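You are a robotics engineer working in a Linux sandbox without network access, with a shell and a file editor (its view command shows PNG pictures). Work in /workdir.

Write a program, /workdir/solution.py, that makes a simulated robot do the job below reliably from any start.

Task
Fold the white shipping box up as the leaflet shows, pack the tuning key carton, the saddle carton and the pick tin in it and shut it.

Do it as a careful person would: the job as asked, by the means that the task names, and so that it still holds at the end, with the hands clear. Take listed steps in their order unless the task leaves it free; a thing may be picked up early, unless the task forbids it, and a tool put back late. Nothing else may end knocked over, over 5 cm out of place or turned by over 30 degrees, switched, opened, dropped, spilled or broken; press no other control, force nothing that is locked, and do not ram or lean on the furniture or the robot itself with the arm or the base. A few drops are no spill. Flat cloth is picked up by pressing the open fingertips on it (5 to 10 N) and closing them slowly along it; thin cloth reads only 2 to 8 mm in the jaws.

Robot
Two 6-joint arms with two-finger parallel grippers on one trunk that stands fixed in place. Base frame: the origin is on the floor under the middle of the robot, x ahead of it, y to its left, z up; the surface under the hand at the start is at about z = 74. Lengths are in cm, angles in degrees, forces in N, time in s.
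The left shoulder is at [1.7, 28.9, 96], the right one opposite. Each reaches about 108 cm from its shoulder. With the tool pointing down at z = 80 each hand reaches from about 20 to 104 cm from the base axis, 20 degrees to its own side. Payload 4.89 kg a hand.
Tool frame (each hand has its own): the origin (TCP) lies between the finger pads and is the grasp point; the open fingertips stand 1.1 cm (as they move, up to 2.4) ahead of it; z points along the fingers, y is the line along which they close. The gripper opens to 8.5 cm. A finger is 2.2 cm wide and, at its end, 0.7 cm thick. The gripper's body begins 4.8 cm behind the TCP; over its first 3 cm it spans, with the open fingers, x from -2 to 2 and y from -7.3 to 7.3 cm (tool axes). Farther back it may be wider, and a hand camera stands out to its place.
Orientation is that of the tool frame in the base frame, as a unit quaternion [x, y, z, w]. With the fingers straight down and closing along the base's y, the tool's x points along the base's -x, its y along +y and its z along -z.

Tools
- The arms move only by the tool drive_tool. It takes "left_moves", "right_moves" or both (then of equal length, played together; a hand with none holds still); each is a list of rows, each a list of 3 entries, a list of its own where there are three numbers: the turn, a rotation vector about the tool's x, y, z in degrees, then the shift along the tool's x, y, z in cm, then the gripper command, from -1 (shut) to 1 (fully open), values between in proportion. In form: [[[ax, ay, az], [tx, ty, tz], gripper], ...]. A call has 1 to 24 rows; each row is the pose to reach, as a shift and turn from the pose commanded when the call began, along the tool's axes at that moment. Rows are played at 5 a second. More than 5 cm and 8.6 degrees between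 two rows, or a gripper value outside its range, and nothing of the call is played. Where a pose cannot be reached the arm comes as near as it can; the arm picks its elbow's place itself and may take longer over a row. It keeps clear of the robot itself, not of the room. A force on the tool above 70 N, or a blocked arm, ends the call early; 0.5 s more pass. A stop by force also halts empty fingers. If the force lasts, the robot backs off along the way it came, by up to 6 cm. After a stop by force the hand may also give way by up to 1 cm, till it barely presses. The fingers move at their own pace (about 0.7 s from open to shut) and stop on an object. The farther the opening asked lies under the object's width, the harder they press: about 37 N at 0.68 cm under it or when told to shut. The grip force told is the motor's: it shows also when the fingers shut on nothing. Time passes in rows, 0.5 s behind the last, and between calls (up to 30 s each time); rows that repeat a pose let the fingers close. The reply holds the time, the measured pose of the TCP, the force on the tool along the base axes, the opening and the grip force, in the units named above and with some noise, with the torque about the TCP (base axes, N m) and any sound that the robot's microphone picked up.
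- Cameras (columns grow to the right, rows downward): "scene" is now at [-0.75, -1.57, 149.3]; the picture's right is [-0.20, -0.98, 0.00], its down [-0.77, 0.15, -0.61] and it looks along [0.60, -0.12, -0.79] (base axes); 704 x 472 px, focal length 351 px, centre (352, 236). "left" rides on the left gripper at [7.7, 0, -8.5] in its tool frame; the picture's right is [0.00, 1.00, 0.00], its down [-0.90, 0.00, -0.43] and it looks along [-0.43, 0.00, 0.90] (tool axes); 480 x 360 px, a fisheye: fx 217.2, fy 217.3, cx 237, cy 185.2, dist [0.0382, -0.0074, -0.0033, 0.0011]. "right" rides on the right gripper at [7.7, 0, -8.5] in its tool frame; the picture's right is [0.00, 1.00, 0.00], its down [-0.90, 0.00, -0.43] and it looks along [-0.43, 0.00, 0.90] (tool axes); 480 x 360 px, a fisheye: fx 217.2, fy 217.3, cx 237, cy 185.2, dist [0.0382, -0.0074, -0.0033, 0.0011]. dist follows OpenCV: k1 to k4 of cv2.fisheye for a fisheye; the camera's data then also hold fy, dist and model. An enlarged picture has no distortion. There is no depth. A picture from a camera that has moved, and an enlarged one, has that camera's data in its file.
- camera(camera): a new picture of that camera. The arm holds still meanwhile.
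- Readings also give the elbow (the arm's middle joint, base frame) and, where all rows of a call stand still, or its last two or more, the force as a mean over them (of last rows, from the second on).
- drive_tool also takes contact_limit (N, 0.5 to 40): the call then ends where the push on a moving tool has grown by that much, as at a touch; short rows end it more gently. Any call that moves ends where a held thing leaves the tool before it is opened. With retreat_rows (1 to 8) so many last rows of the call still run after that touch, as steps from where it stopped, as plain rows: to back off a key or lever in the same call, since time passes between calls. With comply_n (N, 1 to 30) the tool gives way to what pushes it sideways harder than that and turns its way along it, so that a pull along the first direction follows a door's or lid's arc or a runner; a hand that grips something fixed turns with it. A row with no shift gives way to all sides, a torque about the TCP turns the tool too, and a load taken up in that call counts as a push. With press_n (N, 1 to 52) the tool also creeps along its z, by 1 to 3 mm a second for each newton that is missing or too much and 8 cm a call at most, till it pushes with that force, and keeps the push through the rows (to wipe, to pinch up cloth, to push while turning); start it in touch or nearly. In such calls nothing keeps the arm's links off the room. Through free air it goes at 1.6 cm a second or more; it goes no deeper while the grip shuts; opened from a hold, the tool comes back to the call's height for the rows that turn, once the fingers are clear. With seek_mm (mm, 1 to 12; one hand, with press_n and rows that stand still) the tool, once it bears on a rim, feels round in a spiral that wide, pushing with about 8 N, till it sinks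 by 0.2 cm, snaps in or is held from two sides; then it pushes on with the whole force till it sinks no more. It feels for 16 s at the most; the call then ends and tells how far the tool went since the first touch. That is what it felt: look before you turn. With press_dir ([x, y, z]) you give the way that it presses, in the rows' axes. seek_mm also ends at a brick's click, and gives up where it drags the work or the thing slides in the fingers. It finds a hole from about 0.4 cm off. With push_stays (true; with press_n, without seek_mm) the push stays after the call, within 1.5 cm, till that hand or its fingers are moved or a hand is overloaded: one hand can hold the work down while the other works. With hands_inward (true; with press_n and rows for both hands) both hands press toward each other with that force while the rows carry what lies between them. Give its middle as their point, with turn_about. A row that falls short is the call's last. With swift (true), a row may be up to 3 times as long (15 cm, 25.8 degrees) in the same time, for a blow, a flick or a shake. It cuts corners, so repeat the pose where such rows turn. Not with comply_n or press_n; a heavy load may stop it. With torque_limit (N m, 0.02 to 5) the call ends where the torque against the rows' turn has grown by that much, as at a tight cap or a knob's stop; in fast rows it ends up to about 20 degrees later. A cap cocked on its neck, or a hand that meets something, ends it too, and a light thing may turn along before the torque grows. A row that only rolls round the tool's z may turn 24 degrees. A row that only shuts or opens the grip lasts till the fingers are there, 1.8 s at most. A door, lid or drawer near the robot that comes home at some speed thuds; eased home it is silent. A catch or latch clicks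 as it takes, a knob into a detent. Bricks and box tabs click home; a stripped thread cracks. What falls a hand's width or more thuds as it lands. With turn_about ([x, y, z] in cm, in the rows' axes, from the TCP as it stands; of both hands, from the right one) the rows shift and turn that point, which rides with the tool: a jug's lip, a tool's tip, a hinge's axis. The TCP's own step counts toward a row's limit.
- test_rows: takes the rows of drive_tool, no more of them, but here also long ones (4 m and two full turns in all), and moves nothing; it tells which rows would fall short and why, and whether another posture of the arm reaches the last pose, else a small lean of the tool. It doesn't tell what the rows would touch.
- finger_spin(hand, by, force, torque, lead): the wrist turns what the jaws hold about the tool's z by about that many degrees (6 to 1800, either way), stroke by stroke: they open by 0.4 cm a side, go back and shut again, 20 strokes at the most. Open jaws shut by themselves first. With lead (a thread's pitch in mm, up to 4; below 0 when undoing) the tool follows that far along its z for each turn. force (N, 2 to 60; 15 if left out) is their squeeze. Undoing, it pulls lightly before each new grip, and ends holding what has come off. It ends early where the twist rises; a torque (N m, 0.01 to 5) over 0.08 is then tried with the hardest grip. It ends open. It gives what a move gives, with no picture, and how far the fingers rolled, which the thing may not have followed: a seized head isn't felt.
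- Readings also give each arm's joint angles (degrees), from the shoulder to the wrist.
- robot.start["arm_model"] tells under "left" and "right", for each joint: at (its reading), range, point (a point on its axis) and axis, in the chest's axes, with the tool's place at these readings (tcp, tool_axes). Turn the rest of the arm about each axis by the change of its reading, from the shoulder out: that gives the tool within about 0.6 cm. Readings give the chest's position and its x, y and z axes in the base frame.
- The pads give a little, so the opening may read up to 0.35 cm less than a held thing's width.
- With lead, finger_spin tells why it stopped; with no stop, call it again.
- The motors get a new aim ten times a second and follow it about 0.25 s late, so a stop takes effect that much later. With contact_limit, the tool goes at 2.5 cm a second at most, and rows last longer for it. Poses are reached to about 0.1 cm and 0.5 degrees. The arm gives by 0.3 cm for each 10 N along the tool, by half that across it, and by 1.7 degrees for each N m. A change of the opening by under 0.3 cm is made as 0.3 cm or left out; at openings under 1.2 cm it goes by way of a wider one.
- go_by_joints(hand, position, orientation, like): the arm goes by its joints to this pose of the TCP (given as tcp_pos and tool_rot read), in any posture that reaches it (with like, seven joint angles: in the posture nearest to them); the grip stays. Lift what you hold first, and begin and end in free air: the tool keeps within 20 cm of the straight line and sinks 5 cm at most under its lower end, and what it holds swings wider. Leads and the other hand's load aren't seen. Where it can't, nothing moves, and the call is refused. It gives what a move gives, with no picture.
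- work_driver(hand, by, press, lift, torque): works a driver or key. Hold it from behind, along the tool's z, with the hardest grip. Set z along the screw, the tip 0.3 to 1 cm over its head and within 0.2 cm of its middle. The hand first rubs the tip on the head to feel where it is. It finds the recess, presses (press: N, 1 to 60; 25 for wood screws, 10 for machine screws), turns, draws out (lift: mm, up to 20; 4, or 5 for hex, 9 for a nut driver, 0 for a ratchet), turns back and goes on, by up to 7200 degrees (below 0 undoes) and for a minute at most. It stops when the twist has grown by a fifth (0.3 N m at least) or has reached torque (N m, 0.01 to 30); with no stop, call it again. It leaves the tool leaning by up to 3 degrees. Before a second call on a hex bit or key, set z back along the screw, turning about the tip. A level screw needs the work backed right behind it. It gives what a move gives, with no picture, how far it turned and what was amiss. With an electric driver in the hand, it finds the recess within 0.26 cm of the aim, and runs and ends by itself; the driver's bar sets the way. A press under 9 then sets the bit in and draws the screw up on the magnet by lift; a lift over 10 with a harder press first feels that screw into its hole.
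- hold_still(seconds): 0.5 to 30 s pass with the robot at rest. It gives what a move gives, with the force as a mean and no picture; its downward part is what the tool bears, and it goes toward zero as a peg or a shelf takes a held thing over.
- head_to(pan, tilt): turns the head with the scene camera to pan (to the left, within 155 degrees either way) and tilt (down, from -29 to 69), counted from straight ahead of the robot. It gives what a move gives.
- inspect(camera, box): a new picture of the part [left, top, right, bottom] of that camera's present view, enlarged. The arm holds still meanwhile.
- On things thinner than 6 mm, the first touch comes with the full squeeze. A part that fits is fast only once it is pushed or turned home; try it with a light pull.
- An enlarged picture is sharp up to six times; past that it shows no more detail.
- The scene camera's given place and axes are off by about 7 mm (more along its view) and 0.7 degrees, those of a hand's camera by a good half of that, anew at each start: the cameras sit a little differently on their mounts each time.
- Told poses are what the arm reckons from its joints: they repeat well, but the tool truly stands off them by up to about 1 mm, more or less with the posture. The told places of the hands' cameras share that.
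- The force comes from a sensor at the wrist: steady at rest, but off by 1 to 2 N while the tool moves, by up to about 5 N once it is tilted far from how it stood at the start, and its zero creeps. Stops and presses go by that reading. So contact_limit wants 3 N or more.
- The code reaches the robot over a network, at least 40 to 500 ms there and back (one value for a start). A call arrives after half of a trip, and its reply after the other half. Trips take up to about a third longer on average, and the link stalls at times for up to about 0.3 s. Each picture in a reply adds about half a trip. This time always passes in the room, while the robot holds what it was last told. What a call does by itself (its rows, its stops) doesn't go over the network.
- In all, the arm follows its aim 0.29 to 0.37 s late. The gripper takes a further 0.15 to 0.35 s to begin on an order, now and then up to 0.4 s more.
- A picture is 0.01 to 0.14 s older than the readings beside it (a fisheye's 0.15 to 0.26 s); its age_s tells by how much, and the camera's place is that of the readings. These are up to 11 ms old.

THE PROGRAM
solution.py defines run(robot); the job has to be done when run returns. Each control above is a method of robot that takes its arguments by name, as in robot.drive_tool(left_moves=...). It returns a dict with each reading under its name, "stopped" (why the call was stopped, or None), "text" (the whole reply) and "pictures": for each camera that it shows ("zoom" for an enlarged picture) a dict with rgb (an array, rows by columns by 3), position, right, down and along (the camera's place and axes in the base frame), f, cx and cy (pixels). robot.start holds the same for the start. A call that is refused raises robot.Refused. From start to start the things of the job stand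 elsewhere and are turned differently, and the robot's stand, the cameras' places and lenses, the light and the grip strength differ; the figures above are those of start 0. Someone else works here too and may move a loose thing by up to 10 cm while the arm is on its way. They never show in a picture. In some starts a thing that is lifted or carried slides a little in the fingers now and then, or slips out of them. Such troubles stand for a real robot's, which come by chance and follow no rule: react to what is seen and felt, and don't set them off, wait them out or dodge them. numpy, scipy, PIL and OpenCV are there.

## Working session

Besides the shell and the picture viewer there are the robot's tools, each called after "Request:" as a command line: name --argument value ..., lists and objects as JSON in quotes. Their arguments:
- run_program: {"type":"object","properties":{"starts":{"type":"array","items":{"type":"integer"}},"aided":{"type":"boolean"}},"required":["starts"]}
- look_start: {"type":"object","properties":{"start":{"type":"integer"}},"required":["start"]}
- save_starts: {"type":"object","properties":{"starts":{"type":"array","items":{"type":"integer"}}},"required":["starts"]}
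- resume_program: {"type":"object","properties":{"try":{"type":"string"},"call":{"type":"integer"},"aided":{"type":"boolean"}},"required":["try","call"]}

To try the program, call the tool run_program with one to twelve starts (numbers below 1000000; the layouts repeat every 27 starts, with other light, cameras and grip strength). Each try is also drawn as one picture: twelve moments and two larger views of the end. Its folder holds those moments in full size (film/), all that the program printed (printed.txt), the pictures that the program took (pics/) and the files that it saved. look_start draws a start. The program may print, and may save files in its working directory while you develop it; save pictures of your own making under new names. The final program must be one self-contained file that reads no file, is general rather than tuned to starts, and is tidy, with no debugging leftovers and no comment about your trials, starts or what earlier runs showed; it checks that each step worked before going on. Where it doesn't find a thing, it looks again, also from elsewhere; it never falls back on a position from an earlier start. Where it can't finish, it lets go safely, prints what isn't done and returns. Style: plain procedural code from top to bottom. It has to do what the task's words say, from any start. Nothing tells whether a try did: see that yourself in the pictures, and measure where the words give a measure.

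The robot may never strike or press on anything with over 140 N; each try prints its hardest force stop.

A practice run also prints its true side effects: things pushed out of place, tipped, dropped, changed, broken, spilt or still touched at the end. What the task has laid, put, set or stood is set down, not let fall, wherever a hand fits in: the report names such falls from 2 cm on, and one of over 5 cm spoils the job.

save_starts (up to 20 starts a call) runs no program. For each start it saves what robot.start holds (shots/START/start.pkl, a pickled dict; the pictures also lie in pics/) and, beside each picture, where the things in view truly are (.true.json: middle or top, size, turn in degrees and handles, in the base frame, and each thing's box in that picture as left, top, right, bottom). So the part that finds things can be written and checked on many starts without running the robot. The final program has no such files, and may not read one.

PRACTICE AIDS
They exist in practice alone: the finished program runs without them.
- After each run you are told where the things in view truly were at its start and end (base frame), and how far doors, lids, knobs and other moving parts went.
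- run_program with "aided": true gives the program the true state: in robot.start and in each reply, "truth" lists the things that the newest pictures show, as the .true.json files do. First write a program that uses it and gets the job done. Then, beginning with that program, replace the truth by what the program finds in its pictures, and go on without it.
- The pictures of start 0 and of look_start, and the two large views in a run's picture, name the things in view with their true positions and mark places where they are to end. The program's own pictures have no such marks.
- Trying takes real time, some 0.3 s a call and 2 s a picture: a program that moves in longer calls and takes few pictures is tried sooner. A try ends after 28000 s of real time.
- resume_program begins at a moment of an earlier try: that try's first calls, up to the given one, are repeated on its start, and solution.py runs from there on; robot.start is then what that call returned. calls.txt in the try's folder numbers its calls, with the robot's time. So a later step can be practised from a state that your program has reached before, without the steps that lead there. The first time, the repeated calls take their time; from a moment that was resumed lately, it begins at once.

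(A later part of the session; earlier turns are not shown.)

Request:
run_program --starts '[125,126,127,129,130,131,132,133,110,116,118,108]' --aided true

```text
start 125: the program ran to its end; ended at 853 s after 461 calls; force stops 0; side effects: none; picture: runs/054_start125/film.png
truly, at the start (base frame, cm): white shipping box middle [54.5, -10.5, 74.1], turned -168.0 degrees; tuning key carton middle [61.2, 12.5, 75.2], turned -171.0 degrees; white shipping box inside top [54.5, -10.6, 74.3], turned -168.0 degrees; saddle carton middle [89.4, 9.6, 75.0], turned -143.0 degrees; pick tin middle [74.9, 10.5, 74.9], turned -127.0 degrees; folded yellow t-shirt middle [60.2, 30.5, 77.1], turned -89.0 degrees; white shipping box back wall middle [56.7, -20.6, 74.1], turned to -0.0 degrees (shut 90.0, open 0.0); white shipping box lid middle [58.8, -30.1, 74.1], turned to 0.0 degrees (shut 90.0, open 0.0); folded yellow t-shirt middle [60.5, 30.9, 75.0], turned -91.0 degrees; white shipping box right back ear middle [46.1, -22.8, 74.1], turned to 0.0 degrees (shut 90.0, open 0.0); white shipping box right lid wing middle [49.4, -32.5, 74.1], turned to 0.0 degrees (shut 90.0, open 0.0); white shipping box left back ear middle [67.2, -18.2, 74.1], turned to 0.0 degrees (shut 90.0, open 0.0); white shipping box left lid wing middle [68.4, -28.4, 74.1], turned to 0.0 degrees (shut 90.0, open 0.0); white shipping box inner wall middle [51.1, 5.4, 74.1], turned to -0.0 degrees (shut 90.0, open 0.0); white shipping box lid flap middle [60.8, -39.3, 74.1], turned to 0.0 degrees (shut 90.0, open 0.0); white shipping box right side middle [43.9, -12.8, 74.1], turned to -0.0 degrees (shut 90.0, open 0.0)
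truly, at the end (base frame, cm): white shipping box lid middle [54.0, -17.5, 79.7], turned to 90.7 degrees (shut 90.0, open 0.0); white shipping box right lid wing middle [46.2, -16.9, 77.7], turned to 89.2 degrees (shut 90.0, open 0.0); white shipping box wall top middle [54.2, -9.4, 79.5], turned to 86.1 degrees (shut 90.0, open 0.0); white shipping box right side middle [45.8, -16.6, 76.8], turned to 90.0 degrees (shut 90.0, open 0.0); white shipping box lid flap middle [54.1, -10.3, 77.7], turned to 88.8 degrees (shut 90.0, open 0.0); white shipping box inner wall middle [54.2, -9.8, 76.9], turned to 93.1 degrees (shut 90.0, open 0.0); white shipping box front wall middle [54.2, -9.1, 76.8], turned to 89.5 degrees (shut 90.0, open 0.0); white shipping box back wall middle [53.8, -24.5, 76.8], turned to 87.5 degrees (shut 90.0, open 0.0); white shipping box left side middle [62.1, -17.0, 76.8], turned to 89.8 degrees (shut 90.0, open 0.0); black power plug middle [59.4, -64.4, 74.6], turned -90.0 degrees; black power plug middle [59.4, -61.2, 74.6], turned -90.0 degrees; black power plug middle [59.4, -68.0, 74.6], turned -90.0 degrees; black power plug middle [59.4, -57.6, 74.6], turned -90.0 degrees; black power plug middle [59.4, -54.4, 74.6], turned -90.0 degrees; black power plug middle [59.4, -50.8, 74.6], turned -90.0 degrees; black power lead middle [69.9, -66.2, 74.3]
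truly, parts that move: white shipping box back wall turns from 90 (shut) to 0 (open) degrees: -0 at the start, -0 to 90.5 on the way, 87.5 at the end; white shipping box lid turns from 90 (shut) to 0 (open) degrees: 0 at the start, -0.9 to 90.7 on the way, 90.7 at the end; white shipping box right back ear turns from 90 (shut) to 0 (open) degrees: 0 at the start, -49.1 to 147.1 on the way, 89.5 at the end; white shipping box right lid wing turns from 90 (shut) to 0 (open) degrees: 0 at the start, 0 to 150.3 on the way, 89.2 at the end; white shipping box left back ear turns from 90 (shut) to 0 (open) degrees: 0 at the start, -52.4 to 146.1 on the way, 89.5 at the end; white shipping box left lid wing turns from 90 (shut) to 0 (open) degrees: 0 at the start, 0 to 150.7 on the way, 89.4 at the end; white shipping box inner wall turns from 90 (shut) to 0 (open) degrees: -0 at the start, -0 to 109.3 on the way, 93.1 at the end; white shipping box lid flap turns from 90 (shut) to 0 (open) degrees: 0 at the start, -30.4 to 98.7 on the way, 88.8 at the end
The box is folded, packed and shut.

start 126: the program ran to its end; ended at 755 s after 460 calls; force stops 0; side effects: none; picture: runs/054_start126/film.png
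truly, at the start (base frame, cm): white shipping box middle [59.6, -17.7, 74.1], turned 154.0 degrees; tuning key carton middle [45.7, 8.3, 75.2], turned -152.0 degrees; white shipping box inside top [59.5, -17.8, 74.3], turned 154.0 degrees; saddle carton middle [55.9, 7.7, 75.0], turned -47.0 degrees; pick tin middle [68.3, 5.4, 74.9], turned 166.0 degrees; folded yellow t-shirt middle [55.2, 30.5, 77.1], turned -89.0 degrees; folded yellow t-shirt middle [55.5, 30.9, 75.0], turned -91.0 degrees; white shipping box back wall middle [55.0, -26.9, 74.1], turned to -0.0 degrees (shut 90.0, open 0.0); white shipping box right side middle [49.9, -12.9, 74.1], turned to -0.0 degrees (shut 90.0, open 0.0); white shipping box right back ear middle [45.4, -22.1, 74.1], turned to 0.0 degrees (shut 90.0, open 0.0); white shipping box left side middle [69.3, -22.4, 74.1], turned to -0.0 degrees (shut 90.0, open 0.0); white shipping box left back ear middle [64.8, -31.6, 74.1], turned to 0.0 degrees (shut 90.0, open 0.0); white shipping box front wall middle [64.1, -8.4, 74.1], turned to -0.0 degrees (shut 90.0, open 0.0); white shipping box lid middle [50.7, -35.7, 74.1], turned to 0.0 degrees (shut 90.0, open 0.0); white shipping box right front ear middle [54.4, -3.7, 74.1], turned to -0.0 degrees (shut 90.0, open 0.0); white shipping box wall top middle [65.4, -5.7, 74.1], turned to -0.0 degrees (shut 90.0, open 0.0)
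truly, at the end (base frame, cm): white shipping box lid middle [54.0, -17.5, 79.7], turned to 90.2 degrees (shut 90.0, open 0.0); white shipping box right lid wing middle [46.3, -16.8, 77.7], turned to 89.2 degrees (shut 90.0, open 0.0); white shipping box wall top middle [54.3, -9.4, 79.5], turned to 86.1 degrees (shut 90.0, open 0.0); white shipping box right side middle [45.8, -16.4, 76.8], turned to 89.7 degrees (shut 90.0, open 0.0); white shipping box lid flap middle [54.2, -10.3, 77.8], turned to 89.2 degrees (shut 90.0, open 0.0); white shipping box inner wall middle [54.3, -9.8, 76.9], turned to 93.1 degrees (shut 90.0, open 0.0); white shipping box front wall middle [54.3, -9.1, 76.8], turned to 89.5 degrees (shut 90.0, open 0.0); white shipping box back wall middle [53.7, -24.5, 76.8], turned to 87.4 degrees (shut 90.0, open 0.0); white shipping box left side middle [62.2, -17.1, 76.8], turned to 89.7 degrees (shut 90.0, open 0.0); black power plug middle [54.4, -64.4, 74.6], turned -90.0 degrees; black power plug middle [54.4, -61.2, 74.6], turned -90.0 degrees; black power plug middle [54.4, -68.0, 74.6], turned -90.0 degrees; black power plug middle [54.4, -57.6, 74.6], turned -90.0 degrees; black power plug middle [54.4, -54.4, 74.6], turned -90.0 degrees; black power plug middle [54.5, -50.9, 74.6], turned -89.0 degrees; black power lead middle [64.9, -66.2, 74.3]
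truly, parts that move: white shipping box back wall turns from 90 (shut) to 0 (open) degrees: -0 at the start, -0 to 90.5 on the way, 87.4 at the end; white shipping box right side turns from 90 (shut) to 0 (open) degrees: -0 at the start, -0 to 152.9 on the way, 89.7 at the end; white shipping box right back ear turns from 90 (shut) to 0 (open) degrees: 0 at the start, -52.1 to 146.4 on the way, 89.5 at the end; white shipping box left side turns from 90 (shut) to 0 (open) degrees: -0 at the start, -0 to 152.8 on the way, 89.7 at the end; white shipping box left back ear turns from 90 (shut) to 0 (open) degrees: 0 at the start, -51.9 to 146.5 on the way, 89.5 at the end; white shipping box front wall turns from 90 (shut) to 0 (open) degrees: -0 at the start, -0 to 90.5 on the way, 89.5 at the end; white shipping box lid turns from 90 (shut) to 0 (open) degrees: 0 at the start, -3.3 to 90.2 on the way, 90.2 at the end; white shipping box right front ear turns from 90 (shut) to 0 (open) degrees: -0 at the start, -52.2 to 146.5 on the way, 89.6 at the end
The box is folded, packed and shut.

start 127: the program ran to its end; ended at 800 s after 454 calls; force stops 0; side effects: none; picture: runs/054_start127/film.png
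truly, at the start (base frame, cm): white shipping box middle [61.4, -8.5, 74.1], turned 179.0 degrees; tuning key carton middle [74.6, 21.7, 75.2], turned -102.0 degrees; white shipping box inside top [61.4, -8.7, 74.3], turned 179.0 degrees; saddle carton middle [43.8, 9.9, 75.0], turned 65.0 degrees; pick tin middle [55.0, 15.8, 74.9], turned -12.0 degrees; white shipping box lid middle [61.1, -28.6, 74.1], turned to 0.0 degrees (shut 90.0, open 0.0); white shipping box left lid wing middle [70.8, -29.1, 74.1], turned to 0.0 degrees (shut 90.0, open 0.0); white shipping box lid flap middle [60.9, -38.0, 74.1], turned to 0.0 degrees (shut 90.0, open 0.0); white shipping box back wall middle [61.2, -18.8, 74.1], turned to -0.0 degrees (shut 90.0, open 0.0); white shipping box right lid wing middle [51.4, -28.8, 74.1], turned to 0.0 degrees (shut 90.0, open 0.0); white shipping box left back ear middle [72.0, -18.9, 74.1], turned to 0.0 degrees (shut 90.0, open 0.0); white shipping box right back ear middle [50.4, -18.6, 74.1], turned to 0.0 degrees (shut 90.0, open 0.0); folded yellow t-shirt middle [55.2, 35.5, 77.1], turned -89.0 degrees; box leaflet middle [87.9, -18.7, 87.3], turned -90.0 degrees; black power lead middle [65.0, -47.6, 74.3]; black power plug middle [54.4, -45.8, 74.6], turned -90.0 degrees
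truly, at the end (base frame, cm): white shipping box lid middle [53.9, -17.7, 79.5], turned to 92.1 degrees (shut 90.0, open 0.0); white shipping box right lid wing middle [46.2, -17.0, 77.5], turned to 89.0 degrees (shut 90.0, open 0.0); white shipping box wall top middle [54.2, -9.6, 79.5], turned to 87.5 degrees (shut 90.0, open 0.0); white shipping box right side middle [45.8, -16.6, 76.8], turned to 90.0 degrees (shut 90.0, open 0.0); white shipping box lid flap middle [54.2, -10.4, 77.3], turned to 87.6 degrees (shut 90.0, open 0.0); white shipping box inner wall middle [54.2, -10.0, 76.9], turned to 91.7 degrees (shut 90.0, open 0.0); white shipping box front wall middle [54.2, -9.3, 76.8], turned to 89.5 degrees (shut 90.0, open 0.0); white shipping box back wall middle [53.6, -24.7, 76.8], turned to 87.6 degrees (shut 90.0, open 0.0); white shipping box left lid wing middle [61.6, -17.6, 77.5], turned to 89.2 degrees (shut 90.0, open 0.0); white shipping box left side middle [62.1, -17.3, 76.8], turned to 89.3 degrees (shut 90.0, open 0.0); black power plug middle [54.5, -63.0, 74.6], turned -90.0 degrees; black power plug middle [54.5, -59.4, 74.6], turned -90.0 degrees; black power plug middle [54.4, -56.2, 74.6], turned -90.0 degrees; black power plug middle [54.4, -52.6, 74.6], turned -90.0 degrees; black power plug middle [54.4, -49.4, 74.6], turned -90.0 degrees; black power plug middle [54.4, -45.8, 74.6], turned -90.0 degrees
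truly, parts that move: white shipping box lid turns from 90 (shut) to 0 (open) degrees: 0 at the start, -2.9 to 92.1 on the way, 92.1 at the end; white shipping box left lid wing turns from 90 (shut) to 0 (open) degrees: 0 at the start, 0 to 151.1 on the way, 89.2 at the end; white shipping box lid flap turns from 90 (shut) to 0 (open) degrees: 0 at the start, -29.5 to 99.6 on the way, 87.6 at the end; white shipping box back wall turns from 90 (shut) to 0 (open) degrees: -0 at the start, -0 to 90.5 on the way, 87.6 at the end; white shipping box right lid wing turns from 90 (shut) to 0 (open) degrees: 0 at the start, 0 to 150.6 on the way, 89 at the end; white shipping box left back ear turns from 90 (shut) to 0 (open) degrees: 0 at the start, -59.4 to 142.1 on the way, 89.4 at the end; white shipping box right back ear turns from 90 (shut) to 0 (open) degrees: 0 at the start, -53.9 to 151.5 on the way, 89.5 at the end; white shipping box inner wall turns from 90 (shut) to 0 (open) degrees: -0 at the start, -0 to 108.3 on the way, 91.7 at the end
The box is folded, packed and shut.

start 129: the program ran to its end; ended at 824 s after 482 calls; force stops 0; side effects: none; picture: runs/054_start129/film.png
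truly, at the start (base frame, cm): white shipping box middle [70.4, -1.0, 74.1], turned 169.0 degrees; tuning key carton middle [69.1, 21.9, 75.2], turned -164.0 degrees; white shipping box inside top [70.4, -1.2, 74.3], turned 169.0 degrees; saddle carton middle [81.5, 23.0, 75.0], turned -125.0 degrees; pick tin middle [95.6, 14.5, 74.9], turned 67.0 degrees; white shipping box right lid wing middle [57.0, -19.2, 74.1], turned to 0.0 degrees (shut 90.0, open 0.0); folded yellow t-shirt middle [65.2, 40.5, 77.1], turned -89.0 degrees; white shipping box right back ear middle [57.8, -9.0, 74.1], turned to 0.0 degrees (shut 90.0, open 0.0); folded yellow t-shirt middle [65.5, 40.9, 75.0], turned -91.0 degrees; white shipping box lid middle [66.6, -20.7, 74.1], turned to 0.0 degrees (shut 90.0, open 0.0); white shipping box lid flap middle [64.8, -29.9, 74.1], turned to 0.0 degrees (shut 90.0, open 0.0); white shipping box right front ear middle [61.8, 11.1, 74.1], turned to -0.0 degrees (shut 90.0, open 0.0); white shipping box back wall middle [68.4, -11.1, 74.1], turned to 0.0 degrees (shut 90.0, open 0.0); white shipping box right side middle [59.8, 1.1, 74.1], turned to -0.0 degrees (shut 90.0, open 0.0); white shipping box inner wall middle [73.5, 15.0, 74.1], turned to -0.0 degrees (shut 90.0, open 0.0); white shipping box wall top middle [73.0, 12.1, 74.1], turned to -0.0 degrees (shut 90.0, open 0.0)
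truly, at the end (base frame, cm): white shipping box lid middle [54.0, -17.9, 79.7], turned to 90.8 degrees (shut 90.0, open 0.0); white shipping box right lid wing middle [46.3, -17.3, 77.7], turned to 88.8 degrees (shut 90.0, open 0.0); white shipping box wall top middle [54.2, -9.8, 79.5], turned to 87.9 degrees (shut 90.0, open 0.0); white shipping box right side middle [45.9, -16.9, 76.8], turned to 90.4 degrees (shut 90.0, open 0.0); white shipping box lid flap middle [54.2, -10.6, 77.7], turned to 88.7 degrees (shut 90.0, open 0.0); white shipping box inner wall middle [54.2, -10.2, 76.9], turned to 91.4 degrees (shut 90.0, open 0.0); white shipping box front wall middle [54.2, -9.4, 76.8], turned to 89.5 degrees (shut 90.0, open 0.0); white shipping box back wall middle [53.8, -24.9, 76.8], turned to 87.5 degrees (shut 90.0, open 0.0); white shipping box left side middle [62.2, -17.3, 76.8], turned to 90.0 degrees (shut 90.0, open 0.0); black power plug middle [64.4, -58.0, 74.6], turned -90.0 degrees; black power plug middle [64.4, -54.4, 74.6], turned -90.0 degrees; black power plug middle [64.4, -51.2, 74.6], turned -90.0 degrees; black power plug middle [64.4, -40.8, 74.6], turned -90.0 degrees; black power plug middle [64.4, -47.6, 74.6], turned -90.0 degrees; black power plug middle [64.4, -44.4, 74.6], turned -90.0 degrees; black power lead middle [74.9, -56.2, 74.3]
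truly, parts that move: white shipping box right lid wing turns from 90 (shut) to 0 (open) degrees: 0 at the start, 0 to 150.3 on the way, 88.8 at the end; white shipping box right back ear turns from 90 (shut) to 0 (open) degrees: 0 at the start, -49 to 148.2 on the way, 89.5 at the end; white shipping box lid turns from 90 (shut) to 0 (open) degrees: 0 at the start, -1.1 to 90.8 on the way, 90.8 at the end; white shipping box lid flap turns from 90 (shut) to 0 (open) degrees: 0 at the start, -29.3 to 99.1 on the way, 88.7 at the end; white shipping box right front ear turns from 90 (shut) to 0 (open) degrees: -0 at the start, -49.1 to 145.6 on the way, 89.6 at the end; white shipping box back wall turns from 90 (shut) to 0 (open) degrees: 0 at the start, 0 to 90.5 on the way, 87.5 at the end; white shipping box right side turns from 90 (shut) to 0 (open) degrees: -0 at the start, -0 to 152 on the way, 90.4 at the end; white shipping box inner wall turns from 90 (shut) to 0 (open) degrees: -0 at the start, -0 to 108.7 on the way, 91.4 at the end
The box is folded, packed and shut.

start 130: the program ran to its end; ended at 1016 s after 494 calls; force stops 0; side effects: none; picture: runs/054_start130/film.png
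truly, at the start (base frame, cm): white shipping box middle [56.2, -13.5, 74.1], turned 126.0 degrees; tuning key carton middle [41.4, 12.2, 75.2], turned -39.0 degrees; white shipping box inside top [56.1, -13.6, 74.3], turned 126.0 degrees; saddle carton middle [66.2, 9.3, 75.0], turned 69.0 degrees; pick tin middle [79.4, 6.8, 74.9], turned 106.0 degrees; folded yellow t-shirt middle [55.2, 30.5, 77.1], turned -89.0 degrees; folded yellow t-shirt middle [55.5, 30.9, 75.0], turned -91.0 degrees; white shipping box right front ear middle [58.1, 1.3, 74.1], turned to -0.0 degrees (shut 90.0, open 0.0); box leaflet middle [87.4, -26.7, 87.3], turned -95.0 degrees; white shipping box inner wall middle [69.3, -3.8, 74.1], turned to -0.0 degrees (shut 90.0, open 0.0); black power lead middle [64.9, -52.6, 74.3]; white shipping box wall top middle [66.9, -5.6, 74.1], turned to -0.0 degrees (shut 90.0, open 0.0); black power plug middle [54.4, -50.8, 74.6], turned -90.0 degrees; white shipping box front wall middle [64.5, -7.3, 74.1], turned to -0.0 degrees (shut 90.0, open 0.0); white shipping box left back ear middle [54.4, -28.3, 74.1], turned to 0.0 degrees (shut 90.0, open 0.0); white shipping box right side middle [49.8, -4.8, 74.1], turned to -0.0 degrees (shut 90.0, open 0.0)
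truly, at the end (base frame, cm): white shipping box lid middle [54.0, -17.7, 79.6], turned to 91.4 degrees (shut 90.0, open 0.0); white shipping box right lid wing middle [46.2, -17.1, 77.6], turned to 89.1 degrees (shut 90.0, open 0.0); white shipping box wall top middle [54.2, -9.6, 79.5], turned to 87.4 degrees (shut 90.0, open 0.0); white shipping box right side middle [45.8, -16.7, 76.8], turned to 90.1 degrees (shut 90.0, open 0.0); white shipping box lid flap middle [54.2, -10.4, 77.5], turned to 88.2 degrees (shut 90.0, open 0.0); white shipping box inner wall middle [54.2, -10.0, 76.9], turned to 91.8 degrees (shut 90.0, open 0.0); white shipping box front wall middle [54.2, -9.3, 76.8], turned to 89.5 degrees (shut 90.0, open 0.0); white shipping box back wall middle [53.8, -24.7, 76.8], turned to 87.5 degrees (shut 90.0, open 0.0); white shipping box left side middle [62.1, -17.2, 76.8], turned to 90.4 degrees (shut 90.0, open 0.0); black power plug middle [54.4, -64.4, 74.6], turned -90.0 degrees; black power plug middle [54.4, -61.2, 74.6], turned -90.0 degrees; black power plug middle [54.4, -68.0, 74.6], turned -90.0 degrees; black power plug middle [54.4, -57.6, 74.6], turned -90.0 degrees; black power plug middle [54.4, -54.4, 74.6], turned -90.0 degrees; black power plug middle [54.4, -50.8, 74.6], turned -90.0 degrees; black power lead middle [64.9, -66.2, 74.3]
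truly, parts that move: white shipping box right front ear turns from 90 (shut) to 0 (open) degrees: -0 at the start, -49.5 to 146.3 on the way, 89.6 at the end; white shipping box inner wall turns from 90 (shut) to 0 (open) degrees: -0 at the start, -0 to 108.8 on the way, 91.8 at the end; white shipping box wall top turns from 90 (shut) to 0 (open) degrees: -0 at the start, -0 to 97.9 on the way, 87.4 at the end; white shipping box front wall turns from 90 (shut) to 0 (open) degrees: -0 at the start, -0 to 90.5 on the way, 89.5 at the end; white shipping box left back ear turns from 90 (shut) to 0 (open) degrees: 0 at the start, -48.9 to 148.2 on the way, 89.5 at the end; white shipping box right side turns from 90 (shut) to 0 (open) degrees: -0 at the start, -0 to 152.1 on the way, 90.1 at the end; white shipping box back wall turns from 90 (shut) to 0 (open) degrees: -0 at the start, -0 to 90.5 on the way, 87.5 at the end; white shipping box lid turns from 90 (shut) to 0 (open) degrees: 0 at the start, -2.5 to 91.4 on the way, 91.4 at the end
The box is folded, packed and shut.

start 131: the program ran to its end; ended at 788 s after 482 calls; force stops 0; side effects: none; picture: runs/054_start131/film.png
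truly, at the start (base frame, cm): white shipping box middle [62.8, -17.7, 74.1], turned 122.0 degrees; tuning key carton middle [53.1, 1.6, 75.2], turned -160.0 degrees; white shipping box inside top [62.6, -17.8, 74.3], turned 122.0 degrees; saddle carton middle [90.0, -2.8, 75.0], turned -96.0 degrees; pick tin middle [80.8, 1.2, 74.9], turned -91.0 degrees; white shipping box left back ear middle [59.9, -32.3, 74.1], turned to 0.0 degrees (shut 90.0, open 0.0); white shipping box left side middle [68.6, -26.8, 74.1], turned to -0.0 degrees (shut 90.0, open 0.0); white shipping box left lid wing middle [50.7, -36.9, 74.1], turned to 0.0 degrees (shut 90.0, open 0.0); white shipping box back wall middle [54.1, -23.2, 74.1], turned to -0.0 degrees (shut 90.0, open 0.0); white shipping box left front ear middle [77.2, -21.3, 74.1], turned to -0.0 degrees (shut 90.0, open 0.0); white shipping box lid middle [45.8, -28.5, 74.1], turned to 0.0 degrees (shut 90.0, open 0.0); white shipping box front wall middle [71.5, -12.1, 74.1], turned to -0.0 degrees (shut 90.0, open 0.0); black power plug middle [69.4, -55.8, 74.6], turned -90.0 degrees; folded yellow t-shirt middle [70.2, 25.6, 77.1], turned -89.0 degrees; white shipping box right back ear middle [48.3, -14.1, 74.1], turned to 0.0 degrees (shut 90.0, open 0.0); white shipping box wall top middle [74.0, -10.5, 74.1], turned to -0.0 degrees (shut 90.0, open 0.0)
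truly, at the end (base frame, cm): white shipping box lid middle [53.9, -17.8, 79.7], turned to 90.5 degrees (shut 90.0, open 0.0); white shipping box right lid wing middle [46.2, -17.1, 77.7], turned to 89.1 degrees (shut 90.0, open 0.0); white shipping box wall top middle [54.2, -9.7, 79.5], turned to 90.3 degrees (shut 90.0, open 0.0); white shipping box right side middle [45.8, -16.7, 76.8], turned to 90.0 degrees (shut 90.0, open 0.0); white shipping box lid flap middle [54.2, -10.5, 77.8], turned to 88.9 degrees (shut 90.0, open 0.0); white shipping box inner wall middle [54.2, -10.1, 76.8], turned to 88.9 degrees (shut 90.0, open 0.0); white shipping box front wall middle [54.3, -9.4, 76.8], turned to 89.5 degrees (shut 90.0, open 0.0); white shipping box back wall middle [53.6, -24.8, 76.8], turned to 87.5 degrees (shut 90.0, open 0.0); white shipping box left side middle [62.1, -17.4, 76.8], turned to 89.4 degrees (shut 90.0, open 0.0); black power plug middle [69.5, -62.6, 74.6], turned -90.0 degrees; black power plug middle [69.5, -66.2, 74.6], turned -90.0 degrees; black power plug middle [69.5, -59.4, 74.6], turned -90.0 degrees; black power plug middle [69.5, -69.4, 74.6], turned -90.0 degrees; black power plug middle [69.4, -55.8, 74.6], turned -90.0 degrees; black power plug middle [69.5, -73.0, 74.6], turned -90.0 degrees
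truly, parts that move: white shipping box left back ear turns from 90 (shut) to 0 (open) degrees: 0 at the start, -55.5 to 145.7 on the way, 89.4 at the end; white shipping box left side turns from 90 (shut) to 0 (open) degrees: -0 at the start, -0 to 153.8 on the way, 89.4 at the end; white shipping box left lid wing turns from 90 (shut) to 0 (open) degrees: 0 at the start, 0 to 150.7 on the way, 89 at the end; white shipping box back wall turns from 90 (shut) to 0 (open) degrees: -0 at the start, -0 to 90.5 on the way, 87.5 at the end; white shipping box left front ear turns from 90 (shut) to 0 (open) degrees: -0 at the start, -55.5 to 148 on the way, 89.6 at the end; white shipping box lid turns from 90 (shut) to 0 (open) degrees: 0 at the start, -2.8 to 90.5 on the way, 90.5 at the end; white shipping box front wall turns from 90 (shut) to 0 (open) degrees: -0 at the start, -0 to 90.5 on the way, 89.5 at the end; white shipping box right back ear turns from 90 (shut) to 0 (open) degrees: 0 at the start, -42.2 to 147.8 on the way, 89.5 at the end
The box is folded, packed and shut.

start 132: the program ran to its end; ended at 863 s after 521 calls; force stops 0; side effects: none; picture: runs/054_start132/film.png
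truly, at the start (base frame, cm): white shipping box middle [59.7, -2.9, 74.1], turned -158.0 degrees; tuning key carton middle [71.1, 22.4, 75.2], turned 134.0 degrees; white shipping box inside top [59.8, -3.0, 74.3], turned -158.0 degrees; saddle carton middle [55.3, 22.9, 75.0], turned -41.0 degrees; pick tin middle [88.8, 18.0, 74.9], turned 92.0 degrees; white shipping box right back ear middle [53.6, -16.4, 74.1], turned to 0.0 degrees (shut 90.0, open 0.0); folded yellow t-shirt middle [65.2, 40.5, 77.1], turned -89.0 degrees; white shipping box right side middle [49.7, -6.9, 74.1], turned to -0.0 degrees (shut 90.0, open 0.0); white shipping box back wall middle [63.6, -12.4, 74.1], turned to -0.0 degrees (shut 90.0, open 0.0); white shipping box right lid wing middle [58.5, -25.5, 74.1], turned to 0.0 degrees (shut 90.0, open 0.0); folded yellow t-shirt middle [65.5, 40.9, 75.0], turned -91.0 degrees; white shipping box lid middle [67.3, -21.5, 74.1], turned to 0.0 degrees (shut 90.0, open 0.0); white shipping box right front ear middle [45.9, 2.6, 74.1], turned to -0.0 degrees (shut 90.0, open 0.0); white shipping box left back ear middle [73.6, -8.3, 74.1], turned to 0.0 degrees (shut 90.0, open 0.0); white shipping box front wall middle [55.8, 6.7, 74.1], turned to -0.0 degrees (shut 90.0, open 0.0); white shipping box left side middle [69.8, 1.2, 74.1], turned to -0.0 degrees (shut 90.0, open 0.0)
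truly, at the end (base frame, cm): white shipping box lid middle [54.0, -17.7, 79.6], turned to 91.4 degrees (shut 90.0, open 0.0); white shipping box right lid wing middle [46.3, -17.1, 77.6], turned to 88.2 degrees (shut 90.0, open 0.0); white shipping box wall top middle [54.2, -9.6, 79.5], turned to 87.8 degrees (shut 90.0, open 0.0); white shipping box right side middle [45.9, -16.7, 76.8], turned to 90.0 degrees (shut 90.0, open 0.0); white shipping box lid flap middle [54.2, -10.4, 77.5], turned to 88.2 degrees (shut 90.0, open 0.0); white shipping box inner wall middle [54.2, -10.0, 76.9], turned to 91.5 degrees (shut 90.0, open 0.0); white shipping box back wall middle [53.8, -24.7, 76.8], turned to 87.5 degrees (shut 90.0, open 0.0); white shipping box front wall middle [54.3, -9.3, 76.8], turned to 89.5 degrees (shut 90.0, open 0.0); white shipping box left side middle [62.2, -17.2, 76.8], turned to 90.0 degrees (shut 90.0, open 0.0); black power plug middle [64.4, -58.0, 74.6], turned -90.0 degrees; black power plug middle [64.4, -54.4, 74.6], turned -90.0 degrees; black power plug middle [64.4, -51.2, 74.6], turned -90.0 degrees; black power plug middle [64.4, -40.8, 74.6], turned -90.0 degrees; black power plug middle [64.4, -47.6, 74.6], turned -90.0 degrees; black power plug middle [64.4, -44.4, 74.6], turned -90.0 degrees; black power lead middle [74.9, -56.2, 74.3]
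truly, parts that move: white shipping box right back ear turns from 90 (shut) to 0 (open) degrees: 0 at the start, -49.9 to 148 on the way, 89.5 at the end; white shipping box right side turns from 90 (shut) to 0 (open) degrees: -0 at the start, -0 to 152.2 on the way, 90 at the end; white shipping box back wall turns from 90 (shut) to 0 (open) degrees: -0 at the start, -0 to 90.5 on the way, 87.5 at the end; white shipping box right lid wing turns from 90 (shut) to 0 (open) degrees: 0 at the start, 0 to 150.7 on the way, 88.2 at the end; white shipping box lid turns from 90 (shut) to 0 (open) degrees: 0 at the start, -0.3 to 91.4 on the way, 91.4 at the end; white shipping box right front ear turns from 90 (shut) to 0 (open) degrees: -0 at the start, -49.9 to 147.4 on the way, 89.6 at the end; white shipping box left back ear turns from 90 (shut) to 0 (open) degrees: 0 at the start, -51.3 to 148.5 on the way, 89.5 at the end; white shipping box front wall turns from 90 (shut) to 0 (open) degrees: -0 at the start, -0 to 90.5 on the way, 89.5 at the end
The box is folded, packed and shut.

start 133: the program ran to its end; ended at 841 s after 492 calls; force stops 0; side effects: none; picture: runs/054_start133/film.png
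truly, at the start (base frame, cm): white shipping box middle [62.4, -5.5, 74.1], turned 153.0 degrees; tuning key carton middle [60.9, 19.1, 75.2], turned 23.0 degrees; white shipping box inside top [62.4, -5.6, 74.3], turned 153.0 degrees; saddle carton middle [89.6, 21.7, 75.0], turned -128.0 degrees; pick tin middle [79.1, 20.4, 74.9], turned 148.0 degrees; white shipping box left back ear middle [67.4, -19.5, 74.1], turned to 0.0 degrees (shut 90.0, open 0.0); white shipping box left side middle [72.1, -10.4, 74.1], turned to -0.0 degrees (shut 90.0, open 0.0); white shipping box back wall middle [57.7, -14.7, 74.1], turned to -0.0 degrees (shut 90.0, open 0.0); white shipping box left lid wing middle [61.8, -28.1, 74.1], turned to 0.0 degrees (shut 90.0, open 0.0); white shipping box lid middle [53.3, -23.4, 74.1], turned to 0.0 degrees (shut 90.0, open 0.0); box leaflet middle [91.1, -10.7, 87.3], turned -100.0 degrees; folded yellow t-shirt middle [60.2, 40.5, 77.1], turned -89.0 degrees; white shipping box left front ear middle [76.7, -1.2, 74.1], turned to -0.0 degrees (shut 90.0, open 0.0); white shipping box right back ear middle [48.2, -9.7, 74.1], turned to 0.0 degrees (shut 90.0, open 0.0); white shipping box front wall middle [67.1, 3.8, 74.1], turned to -0.0 degrees (shut 90.0, open 0.0); folded yellow t-shirt middle [60.5, 40.9, 75.0], turned -91.0 degrees
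truly, at the end (base frame, cm): white shipping box lid middle [54.0, -17.7, 79.6], turned to 91.5 degrees (shut 90.0, open 0.0); white shipping box right lid wing middle [46.3, -17.1, 77.5], turned to 89.0 degrees (shut 90.0, open 0.0); white shipping box wall top middle [54.2, -9.7, 79.5], turned to 87.1 degrees (shut 90.0, open 0.0); white shipping box right side middle [45.9, -16.8, 76.8], turned to 90.2 degrees (shut 90.0, open 0.0); white shipping box lid flap middle [54.2, -10.5, 77.5], turned to 88.1 degrees (shut 90.0, open 0.0); white shipping box inner wall middle [54.2, -10.0, 76.9], turned to 92.1 degrees (shut 90.0, open 0.0); white shipping box front wall middle [54.2, -9.3, 76.8], turned to 89.5 degrees (shut 90.0, open 0.0); white shipping box back wall middle [53.8, -24.8, 76.8], turned to 87.5 degrees (shut 90.0, open 0.0); white shipping box left side middle [62.2, -17.3, 76.8], turned to 90.1 degrees (shut 90.0, open 0.0); black power plug middle [59.4, -58.0, 74.6], turned -90.0 degrees; black power plug middle [59.4, -54.4, 74.6], turned -90.0 degrees; black power plug middle [59.4, -51.2, 74.6], turned -90.0 degrees; black power plug middle [59.4, -47.6, 74.6], turned -90.0 degrees; black power plug middle [59.4, -40.8, 74.6], turned -90.0 degrees; black power plug middle [59.4, -44.4, 74.6], turned -90.0 degrees; black power lead middle [69.9, -56.2, 74.3]
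truly, parts that move: white shipping box left back ear turns from 90 (shut) to 0 (open) degrees: 0 at the start, -53.5 to 148 on the way, 89.5 at the end; white shipping box left side turns from 90 (shut) to 0 (open) degrees: -0 at the start, -0 to 153.3 on the way, 90.1 at the end; white shipping box back wall turns from 90 (shut) to 0 (open) degrees: -0 at the start, -0.1 to 90.5 on the way, 87.5 at the end; white shipping box left lid wing turns from 90 (shut) to 0 (open) degrees: 0 at the start, 0 to 150.5 on the way, 88.8 at the end; white shipping box lid turns from 90 (shut) to 0 (open) degrees: 0 at the start, -2.9 to 91.5 on the way, 91.5 at the end; white shipping box left front ear turns from 90 (shut) to 0 (open) degrees: -0 at the start, -53.6 to 145.5 on the way, 89.6 at the end; white shipping box right back ear turns from 90 (shut) to 0 (open) degrees: 0 at the start, -49.8 to 148.1 on the way, 89.5 at the end; white shipping box front wall turns from 90 (shut) to 0 (open) degrees: -0 at the start, -0 to 90.5 on the way, 89.5 at the end
The box is folded, packed and shut.

start 110: the program ran to its end; ended at 906 s after 549 calls; force stops 0; side effects: none; picture: runs/054_start110/film.png
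truly, at the start (base frame, cm): white shipping box middle [66.1, -17.9, 74.1], turned 49.0 degrees; tuning key carton middle [51.1, 11.8, 75.2], turned 18.0 degrees; white shipping box inside top [66.0, -17.8, 74.3], turned 49.0 degrees; saddle carton middle [84.1, 0.6, 75.0], turned 84.0 degrees; pick tin middle [78.1, 11.9, 74.9], turned 86.0 degrees; black power plug middle [64.4, -50.8, 74.6], turned -90.0 degrees; white shipping box left front ear middle [66.9, -32.8, 74.1], turned to -0.0 degrees (shut 90.0, open 0.0); black power plug middle [64.4, -54.4, 74.6], turned -90.0 degrees; black power lead middle [74.9, -52.6, 74.3]; black power plug middle [64.4, -57.6, 74.6], turned -90.0 degrees; white shipping box inner wall middle [78.5, -28.5, 74.1], turned to -0.0 degrees (shut 90.0, open 0.0); white shipping box wall top middle [76.2, -26.6, 74.1], turned to -0.0 degrees (shut 90.0, open 0.0); folded yellow t-shirt middle [65.2, 30.5, 77.1], turned -89.0 degrees; white shipping box front wall middle [74.0, -24.6, 74.1], turned to -0.0 degrees (shut 90.0, open 0.0); black power lead middle [74.9, -59.4, 74.3]; white shipping box left side middle [59.1, -26.1, 74.1], turned to -0.0 degrees (shut 90.0, open 0.0)
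truly, at the end (base frame, cm): white shipping box lid middle [53.9, -17.5, 79.5], turned to 91.7 degrees (shut 90.0, open 0.0); white shipping box right lid wing middle [46.1, -17.0, 77.5], turned to 88.6 degrees (shut 90.0, open 0.0); white shipping box wall top middle [54.1, -9.5, 79.5], turned to 85.8 degrees (shut 90.0, open 0.0); white shipping box right side middle [45.7, -16.6, 76.8], turned to 89.9 degrees (shut 90.0, open 0.0); white shipping box lid flap middle [54.1, -10.3, 77.4], turned to 87.9 degrees (shut 90.0, open 0.0); white shipping box inner wall middle [54.1, -9.9, 76.9], turned to 93.4 degrees (shut 90.0, open 0.0); white shipping box front wall middle [54.1, -9.1, 76.8], turned to 89.5 degrees (shut 90.0, open 0.0); white shipping box back wall middle [53.7, -24.6, 76.8], turned to 87.5 degrees (shut 90.0, open 0.0); white shipping box left side middle [62.0, -17.0, 76.8], turned to 90.3 degrees (shut 90.0, open 0.0); black power plug middle [64.4, -64.4, 74.6], turned -90.0 degrees; black power plug middle [64.4, -61.2, 74.6], turned -90.0 degrees; black power plug middle [64.4, -68.0, 74.6], turned -90.0 degrees; black power plug middle [64.4, -57.6, 74.6], turned -90.0 degrees; black power plug middle [64.4, -54.4, 74.6], turned -90.0 degrees; black power plug middle [64.4, -50.8, 74.6], turned -90.0 degrees; black power lead middle [74.9, -66.2, 74.3]
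truly, parts that move: white shipping box left front ear turns from 90 (shut) to 0 (open) degrees: -0 at the start, -49.2 to 148.1 on the way, 89.6 at the end; white shipping box inner wall turns from 90 (shut) to 0 (open) degrees: -0 at the start, -0 to 108.7 on the way, 93.4 at the end; white shipping box wall top turns from 90 (shut) to 0 (open) degrees: -0 at the start, -0 to 98.1 on the way, 85.8 at the end; white shipping box front wall turns from 90 (shut) to 0 (open) degrees: -0 at the start, -0 to 90.5 on the way, 89.5 at the end; white shipping box left side turns from 90 (shut) to 0 (open) degrees: -0 at the start, -0 to 152.1 on the way, 90.3 at the end; white shipping box right lid wing turns from 90 (shut) to 0 (open) degrees: 0 at the start, 0 to 150.1 on the way, 88.6 at the end; white shipping box right back ear turns from 90 (shut) to 0 (open) degrees: 0 at the start, -47.9 to 146.9 on the way, 89.5 at the end; white shipping box lid turns from 90 (shut) to 0 (open) degrees: 0 at the start, -4.4 to 91.7 on the way, 91.7 at the end
The box is folded, packed and shut.

start 116: the program ran to its end; ended at 846 s after 493 calls; force stops 0; side effects: none; picture: runs/054_start116/film.png
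truly, at the start (base frame, cm): white shipping box middle [68.1, -27.9, 74.1], turned 179.0 degrees; tuning key carton middle [50.2, -2.0, 75.2], turned 162.0 degrees; white shipping box inside top [68.1, -28.0, 74.3], turned 179.0 degrees; saddle carton middle [66.7, -1.0, 75.0], turned -142.0 degrees; pick tin middle [91.9, -2.4, 74.9], turned -28.0 degrees; white shipping box right lid wing middle [58.0, -48.1, 74.1], turned to 0.0 degrees (shut 90.0, open 0.0); white shipping box right back ear middle [57.1, -37.9, 74.1], turned to 0.0 degrees (shut 90.0, open 0.0); white shipping box lid middle [67.7, -48.0, 74.1], turned to 0.0 degrees (shut 90.0, open 0.0); white shipping box back wall middle [67.9, -38.2, 74.1], turned to -0.0 degrees (shut 90.0, open 0.0); white shipping box lid flap middle [67.5, -57.3, 74.1], turned to 0.0 degrees (shut 90.0, open 0.0); black power plug middle [59.4, -60.8, 74.6], turned -90.0 degrees; white shipping box right side middle [57.3, -27.7, 74.1], turned to -0.0 degrees (shut 90.0, open 0.0); folded yellow t-shirt middle [60.2, 20.5, 77.1], turned -89.0 degrees; white shipping box left lid wing middle [77.4, -48.5, 74.1], turned to 0.0 degrees (shut 90.0, open 0.0); black power plug middle [59.4, -64.4, 74.6], turned -90.0 degrees; white shipping box left back ear middle [78.7, -38.3, 74.1], turned to 0.0 degrees (shut 90.0, open 0.0)
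truly, at the end (base frame, cm): white shipping box lid middle [53.9, -18.7, 79.8], turned to 89.9 degrees (shut 90.0, open 0.0); white shipping box right lid wing middle [46.2, -18.0, 77.8], turned to 89.1 degrees (shut 90.0, open 0.0); white shipping box wall top middle [54.2, -10.6, 79.5], turned to 87.3 degrees (shut 90.0, open 0.0); white shipping box right side middle [45.7, -17.6, 76.8], turned to 89.8 degrees (shut 90.0, open 0.0); white shipping box lid flap middle [54.2, -11.5, 77.9], turned to 89.3 degrees (shut 90.0, open 0.0); white shipping box inner wall middle [54.2, -11.0, 76.9], turned to 91.9 degrees (shut 90.0, open 0.0); white shipping box back wall middle [53.6, -25.8, 76.8], turned to 87.4 degrees (shut 90.0, open 0.0); white shipping box front wall middle [54.2, -10.3, 76.8], turned to 89.5 degrees (shut 90.0, open 0.0); white shipping box left side middle [62.0, -18.3, 76.8], turned to 90.0 degrees (shut 90.0, open 0.0); black power plug middle [59.4, -64.4, 74.6], turned -90.0 degrees; black power plug middle [59.4, -60.8, 74.6], turned -90.0 degrees; black power plug middle [59.4, -67.6, 74.6], turned -90.0 degrees; black power plug middle [59.4, -71.2, 74.6], turned -90.0 degrees; black power plug middle [59.4, -74.4, 74.6], turned -90.0 degrees; black power plug middle [59.4, -78.0, 74.6], turned -90.0 degrees; black power lead middle [69.9, -62.6, 74.3]
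truly, parts that move: white shipping box right lid wing turns from 90 (shut) to 0 (open) degrees: 0 at the start, 0 to 150.8 on the way, 89.1 at the end; white shipping box right back ear turns from 90 (shut) to 0 (open) degrees: 0 at the start, -52.7 to 147 on the way, 89.5 at the end; white shipping box lid turns from 90 (shut) to 0 (open) degrees: 0 at the start, -0.5 to 89.9 on the way, 89.9 at the end; white shipping box back wall turns from 90 (shut) to 0 (open) degrees: -0 at the start, -0 to 90.5 on the way, 87.4 at the end; white shipping box lid flap turns from 90 (shut) to 0 (open) degrees: 0 at the start, -30 to 98.6 on the way, 89.3 at the end; white shipping box right side turns from 90 (shut) to 0 (open) degrees: -0 at the start, -0 to 153 on the way, 89.8 at the end; white shipping box left lid wing turns from 90 (shut) to 0 (open) degrees: 0 at the start, 0 to 150.8 on the way, 89.1 at the end; white shipping box left back ear turns from 90 (shut) to 0 (open) degrees: 0 at the start, -56 to 148.4 on the way, 89.5 at the end
The box is folded, packed and shut.

start 118: the program ran to its end; ended at 779 s after 461 calls; force stops 0; side effects: none; picture: runs/054_start118/film.png
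truly, at the start (base frame, cm): white shipping box middle [49.0, -9.0, 74.1], turned 130.0 degrees; tuning key carton middle [88.6, 13.0, 75.2], turned 93.0 degrees; white shipping box inside top [48.8, -9.1, 74.3], turned 130.0 degrees; saddle carton middle [58.7, 17.4, 75.0], turned 164.0 degrees; pick tin middle [69.4, 6.2, 74.9], turned -94.0 degrees; box leaflet middle [87.6, -19.4, 87.3], turned -96.0 degrees; folded yellow t-shirt middle [55.2, 35.5, 77.1], turned -89.0 degrees; folded yellow t-shirt middle [55.5, 35.9, 75.0], turned -91.0 degrees; white shipping box left side middle [55.9, -17.2, 74.1], turned to -0.0 degrees (shut 90.0, open 0.0); white shipping box left front ear middle [63.8, -10.6, 74.1], turned to -0.0 degrees (shut 90.0, open 0.0); white shipping box left back ear middle [48.1, -23.8, 74.1], turned to 0.0 degrees (shut 90.0, open 0.0); black power lead middle [64.9, -47.6, 74.3]; white shipping box front wall middle [56.9, -2.3, 74.1], turned to -0.0 degrees (shut 90.0, open 0.0); black power plug middle [54.4, -45.8, 74.6], turned -90.0 degrees; white shipping box wall top middle [59.1, -0.4, 74.1], turned to -0.0 degrees (shut 90.0, open 0.0); white shipping box inner wall middle [61.4, 1.5, 74.1], turned to -0.0 degrees (shut 90.0, open 0.0)
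truly, at the end (base frame, cm): white shipping box lid middle [54.0, -17.7, 79.5], turned to 91.8 degrees (shut 90.0, open 0.0); white shipping box right lid wing middle [46.3, -17.1, 77.5], turned to 89.1 degrees (shut 90.0, open 0.0); white shipping box wall top middle [54.3, -9.7, 79.5], turned to 87.0 degrees (shut 90.0, open 0.0); white shipping box right side middle [45.9, -16.7, 76.8], turned to 90.3 degrees (shut 90.0, open 0.0); white shipping box lid flap middle [54.3, -10.5, 77.4], turned to 87.9 degrees (shut 90.0, open 0.0); white shipping box inner wall middle [54.3, -10.1, 76.9], turned to 92.3 degrees (shut 90.0, open 0.0); white shipping box front wall middle [54.3, -9.3, 76.8], turned to 89.5 degrees (shut 90.0, open 0.0); white shipping box back wall middle [53.8, -24.8, 76.8], turned to 87.5 degrees (shut 90.0, open 0.0); white shipping box left side middle [62.2, -17.3, 76.8], turned to 89.6 degrees (shut 90.0, open 0.0); black power plug middle [54.4, -63.0, 74.6], turned -90.0 degrees; black power plug middle [54.4, -59.4, 74.6], turned -90.0 degrees; black power plug middle [54.4, -56.2, 74.6], turned -90.0 degrees; black power plug middle [54.4, -52.6, 74.6], turned -90.0 degrees; black power plug middle [54.4, -49.4, 74.6], turned -90.0 degrees; black power plug middle [54.4, -45.8, 74.6], turned -90.0 degrees; black power lead middle [64.9, -61.2, 74.3]
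truly, parts that move: white shipping box left side turns from 90 (shut) to 0 (open) degrees: -0 at the start, -0 to 153.5 on the way, 89.6 at the end; white shipping box left front ear turns from 90 (shut) to 0 (open) degrees: -0 at the start, -54.4 to 145.2 on the way, 89.6 at the end; white shipping box left back ear turns from 90 (shut) to 0 (open) degrees: 0 at the start, -54.3 to 145.8 on the way, 89.5 at the end; white shipping box front wall turns from 90 (shut) to 0 (open) degrees: -0 at the start, -0 to 90.5 on the way, 89.5 at the end; white shipping box wall top turns from 90 (shut) to 0 (open) degrees: -0 at the start, -0 to 98.1 on the way, 87 at the end; white shipping box inner wall turns from 90 (shut) to 0 (open) degrees: -0 at the start, -0 to 108.9 on the way, 92.3 at the end; white shipping box right front ear turns from 90 (shut) to 0 (open) degrees: -0 at the start, -49.7 to 146.2 on the way, 89.6 at the end; white shipping box right side turns from 90 (shut) to 0 (open) degrees: -0 at the start, -0 to 152.2 on the way, 90.3 at the end
The box is folded, packed and shut.

start 108: the program ran to its end; ended at 861 s after 506 calls; force stops 0; side effects: none; picture: runs/054_start108/film.png
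truly, at the start (base frame, cm): white shipping box middle [58.6, -21.7, 74.1], turned 139.0 degrees; tuning key carton middle [64.3, 5.0, 75.2], turned -39.0 degrees; white shipping box inside top [58.5, -21.9, 74.3], turned 139.0 degrees; saddle carton middle [49.3, 3.9, 75.0], turned 115.0 degrees; pick tin middle [78.4, 16.5, 74.9], turned -131.0 degrees; folded yellow t-shirt middle [55.2, 30.5, 77.1], turned -89.0 degrees; folded yellow t-shirt middle [55.5, 30.9, 75.0], turned -91.0 degrees; white shipping box left back ear middle [60.0, -36.6, 74.1], turned to 0.0 degrees (shut 90.0, open 0.0); white shipping box left side middle [66.8, -28.8, 74.1], turned to -0.0 degrees (shut 90.0, open 0.0); white shipping box back wall middle [51.8, -29.5, 74.1], turned to -0.0 degrees (shut 90.0, open 0.0); white shipping box left lid wing middle [52.6, -43.6, 74.1], turned to 0.0 degrees (shut 90.0, open 0.0); white shipping box left front ear middle [73.4, -21.0, 74.1], turned to -0.0 degrees (shut 90.0, open 0.0); black power lead middle [64.9, -52.6, 74.3]; black power plug middle [54.4, -50.8, 74.6], turned -90.0 degrees; white shipping box lid middle [45.4, -37.0, 74.1], turned to 0.0 degrees (shut 90.0, open 0.0); white shipping box right front ear middle [57.1, -6.9, 74.1], turned to -0.0 degrees (shut 90.0, open 0.0)
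truly, at the end (base frame, cm): white shipping box lid middle [54.0, -17.7, 79.7], turned to 90.9 degrees (shut 90.0, open 0.0); white shipping box right lid wing middle [46.2, -17.1, 77.6], turned to 89.1 degrees (shut 90.0, open 0.0); white shipping box wall top middle [54.2, -9.7, 79.5], turned to 88.1 degrees (shut 90.0, open 0.0); white shipping box right side middle [45.8, -16.7, 76.8], turned to 90.0 degrees (shut 90.0, open 0.0); white shipping box lid flap middle [54.2, -10.5, 77.7], turned to 88.6 degrees (shut 90.0, open 0.0); white shipping box inner wall middle [54.2, -10.0, 76.9], turned to 91.1 degrees (shut 90.0, open 0.0); white shipping box front wall middle [54.2, -9.3, 76.8], turned to 89.5 degrees (shut 90.0, open 0.0); white shipping box back wall middle [53.7, -24.8, 76.8], turned to 87.5 degrees (shut 90.0, open 0.0); white shipping box left side middle [62.1, -17.3, 76.8], turned to 90.0 degrees (shut 90.0, open 0.0); black power plug middle [54.4, -64.4, 74.6], turned -90.0 degrees; black power plug middle [54.4, -61.2, 74.6], turned -90.0 degrees; black power plug middle [54.4, -68.0, 74.6], turned -90.0 degrees; black power plug middle [54.4, -57.6, 74.6], turned -90.0 degrees; black power plug middle [54.4, -54.4, 74.6], turned -90.0 degrees; black power plug middle [54.6, -50.9, 74.6], turned -90.0 degrees; black power lead middle [64.9, -66.2, 74.3]
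truly, parts that move: white shipping box left back ear turns from 90 (shut) to 0 (open) degrees: 0 at the start, -57.1 to 147.5 on the way, 89.5 at the end; white shipping box left side turns from 90 (shut) to 0 (open) degrees: -0 at the start, -0 to 154.3 on the way, 90 at the end; white shipping box back wall turns from 90 (shut) to 0 (open) degrees: -0 at the start, -0 to 90.5 on the way, 87.5 at the end; white shipping box left lid wing turns from 90 (shut) to 0 (open) degrees: 0 at the start, 0 to 150.8 on the way, 89.2 at the end; white shipping box left front ear turns from 90 (shut) to 0 (open) degrees: -0 at the start, -57.1 to 143 on the way, 89.6 at the end; white shipping box lid turns from 90 (shut) to 0 (open) degrees: 0 at the start, -2 to 90.9 on the way, 90.9 at the end; white shipping box right front ear turns from 90 (shut) to 0 (open) degrees: -0 at the start, -53.4 to 148 on the way, 89.6 at the end; white shipping box lid flap turns from 90 (shut) to 0 (open) degrees: 0 at the start, -29.2 to 98.7 on the way, 88.6 at the end
The box is folded, packed and shut.
```

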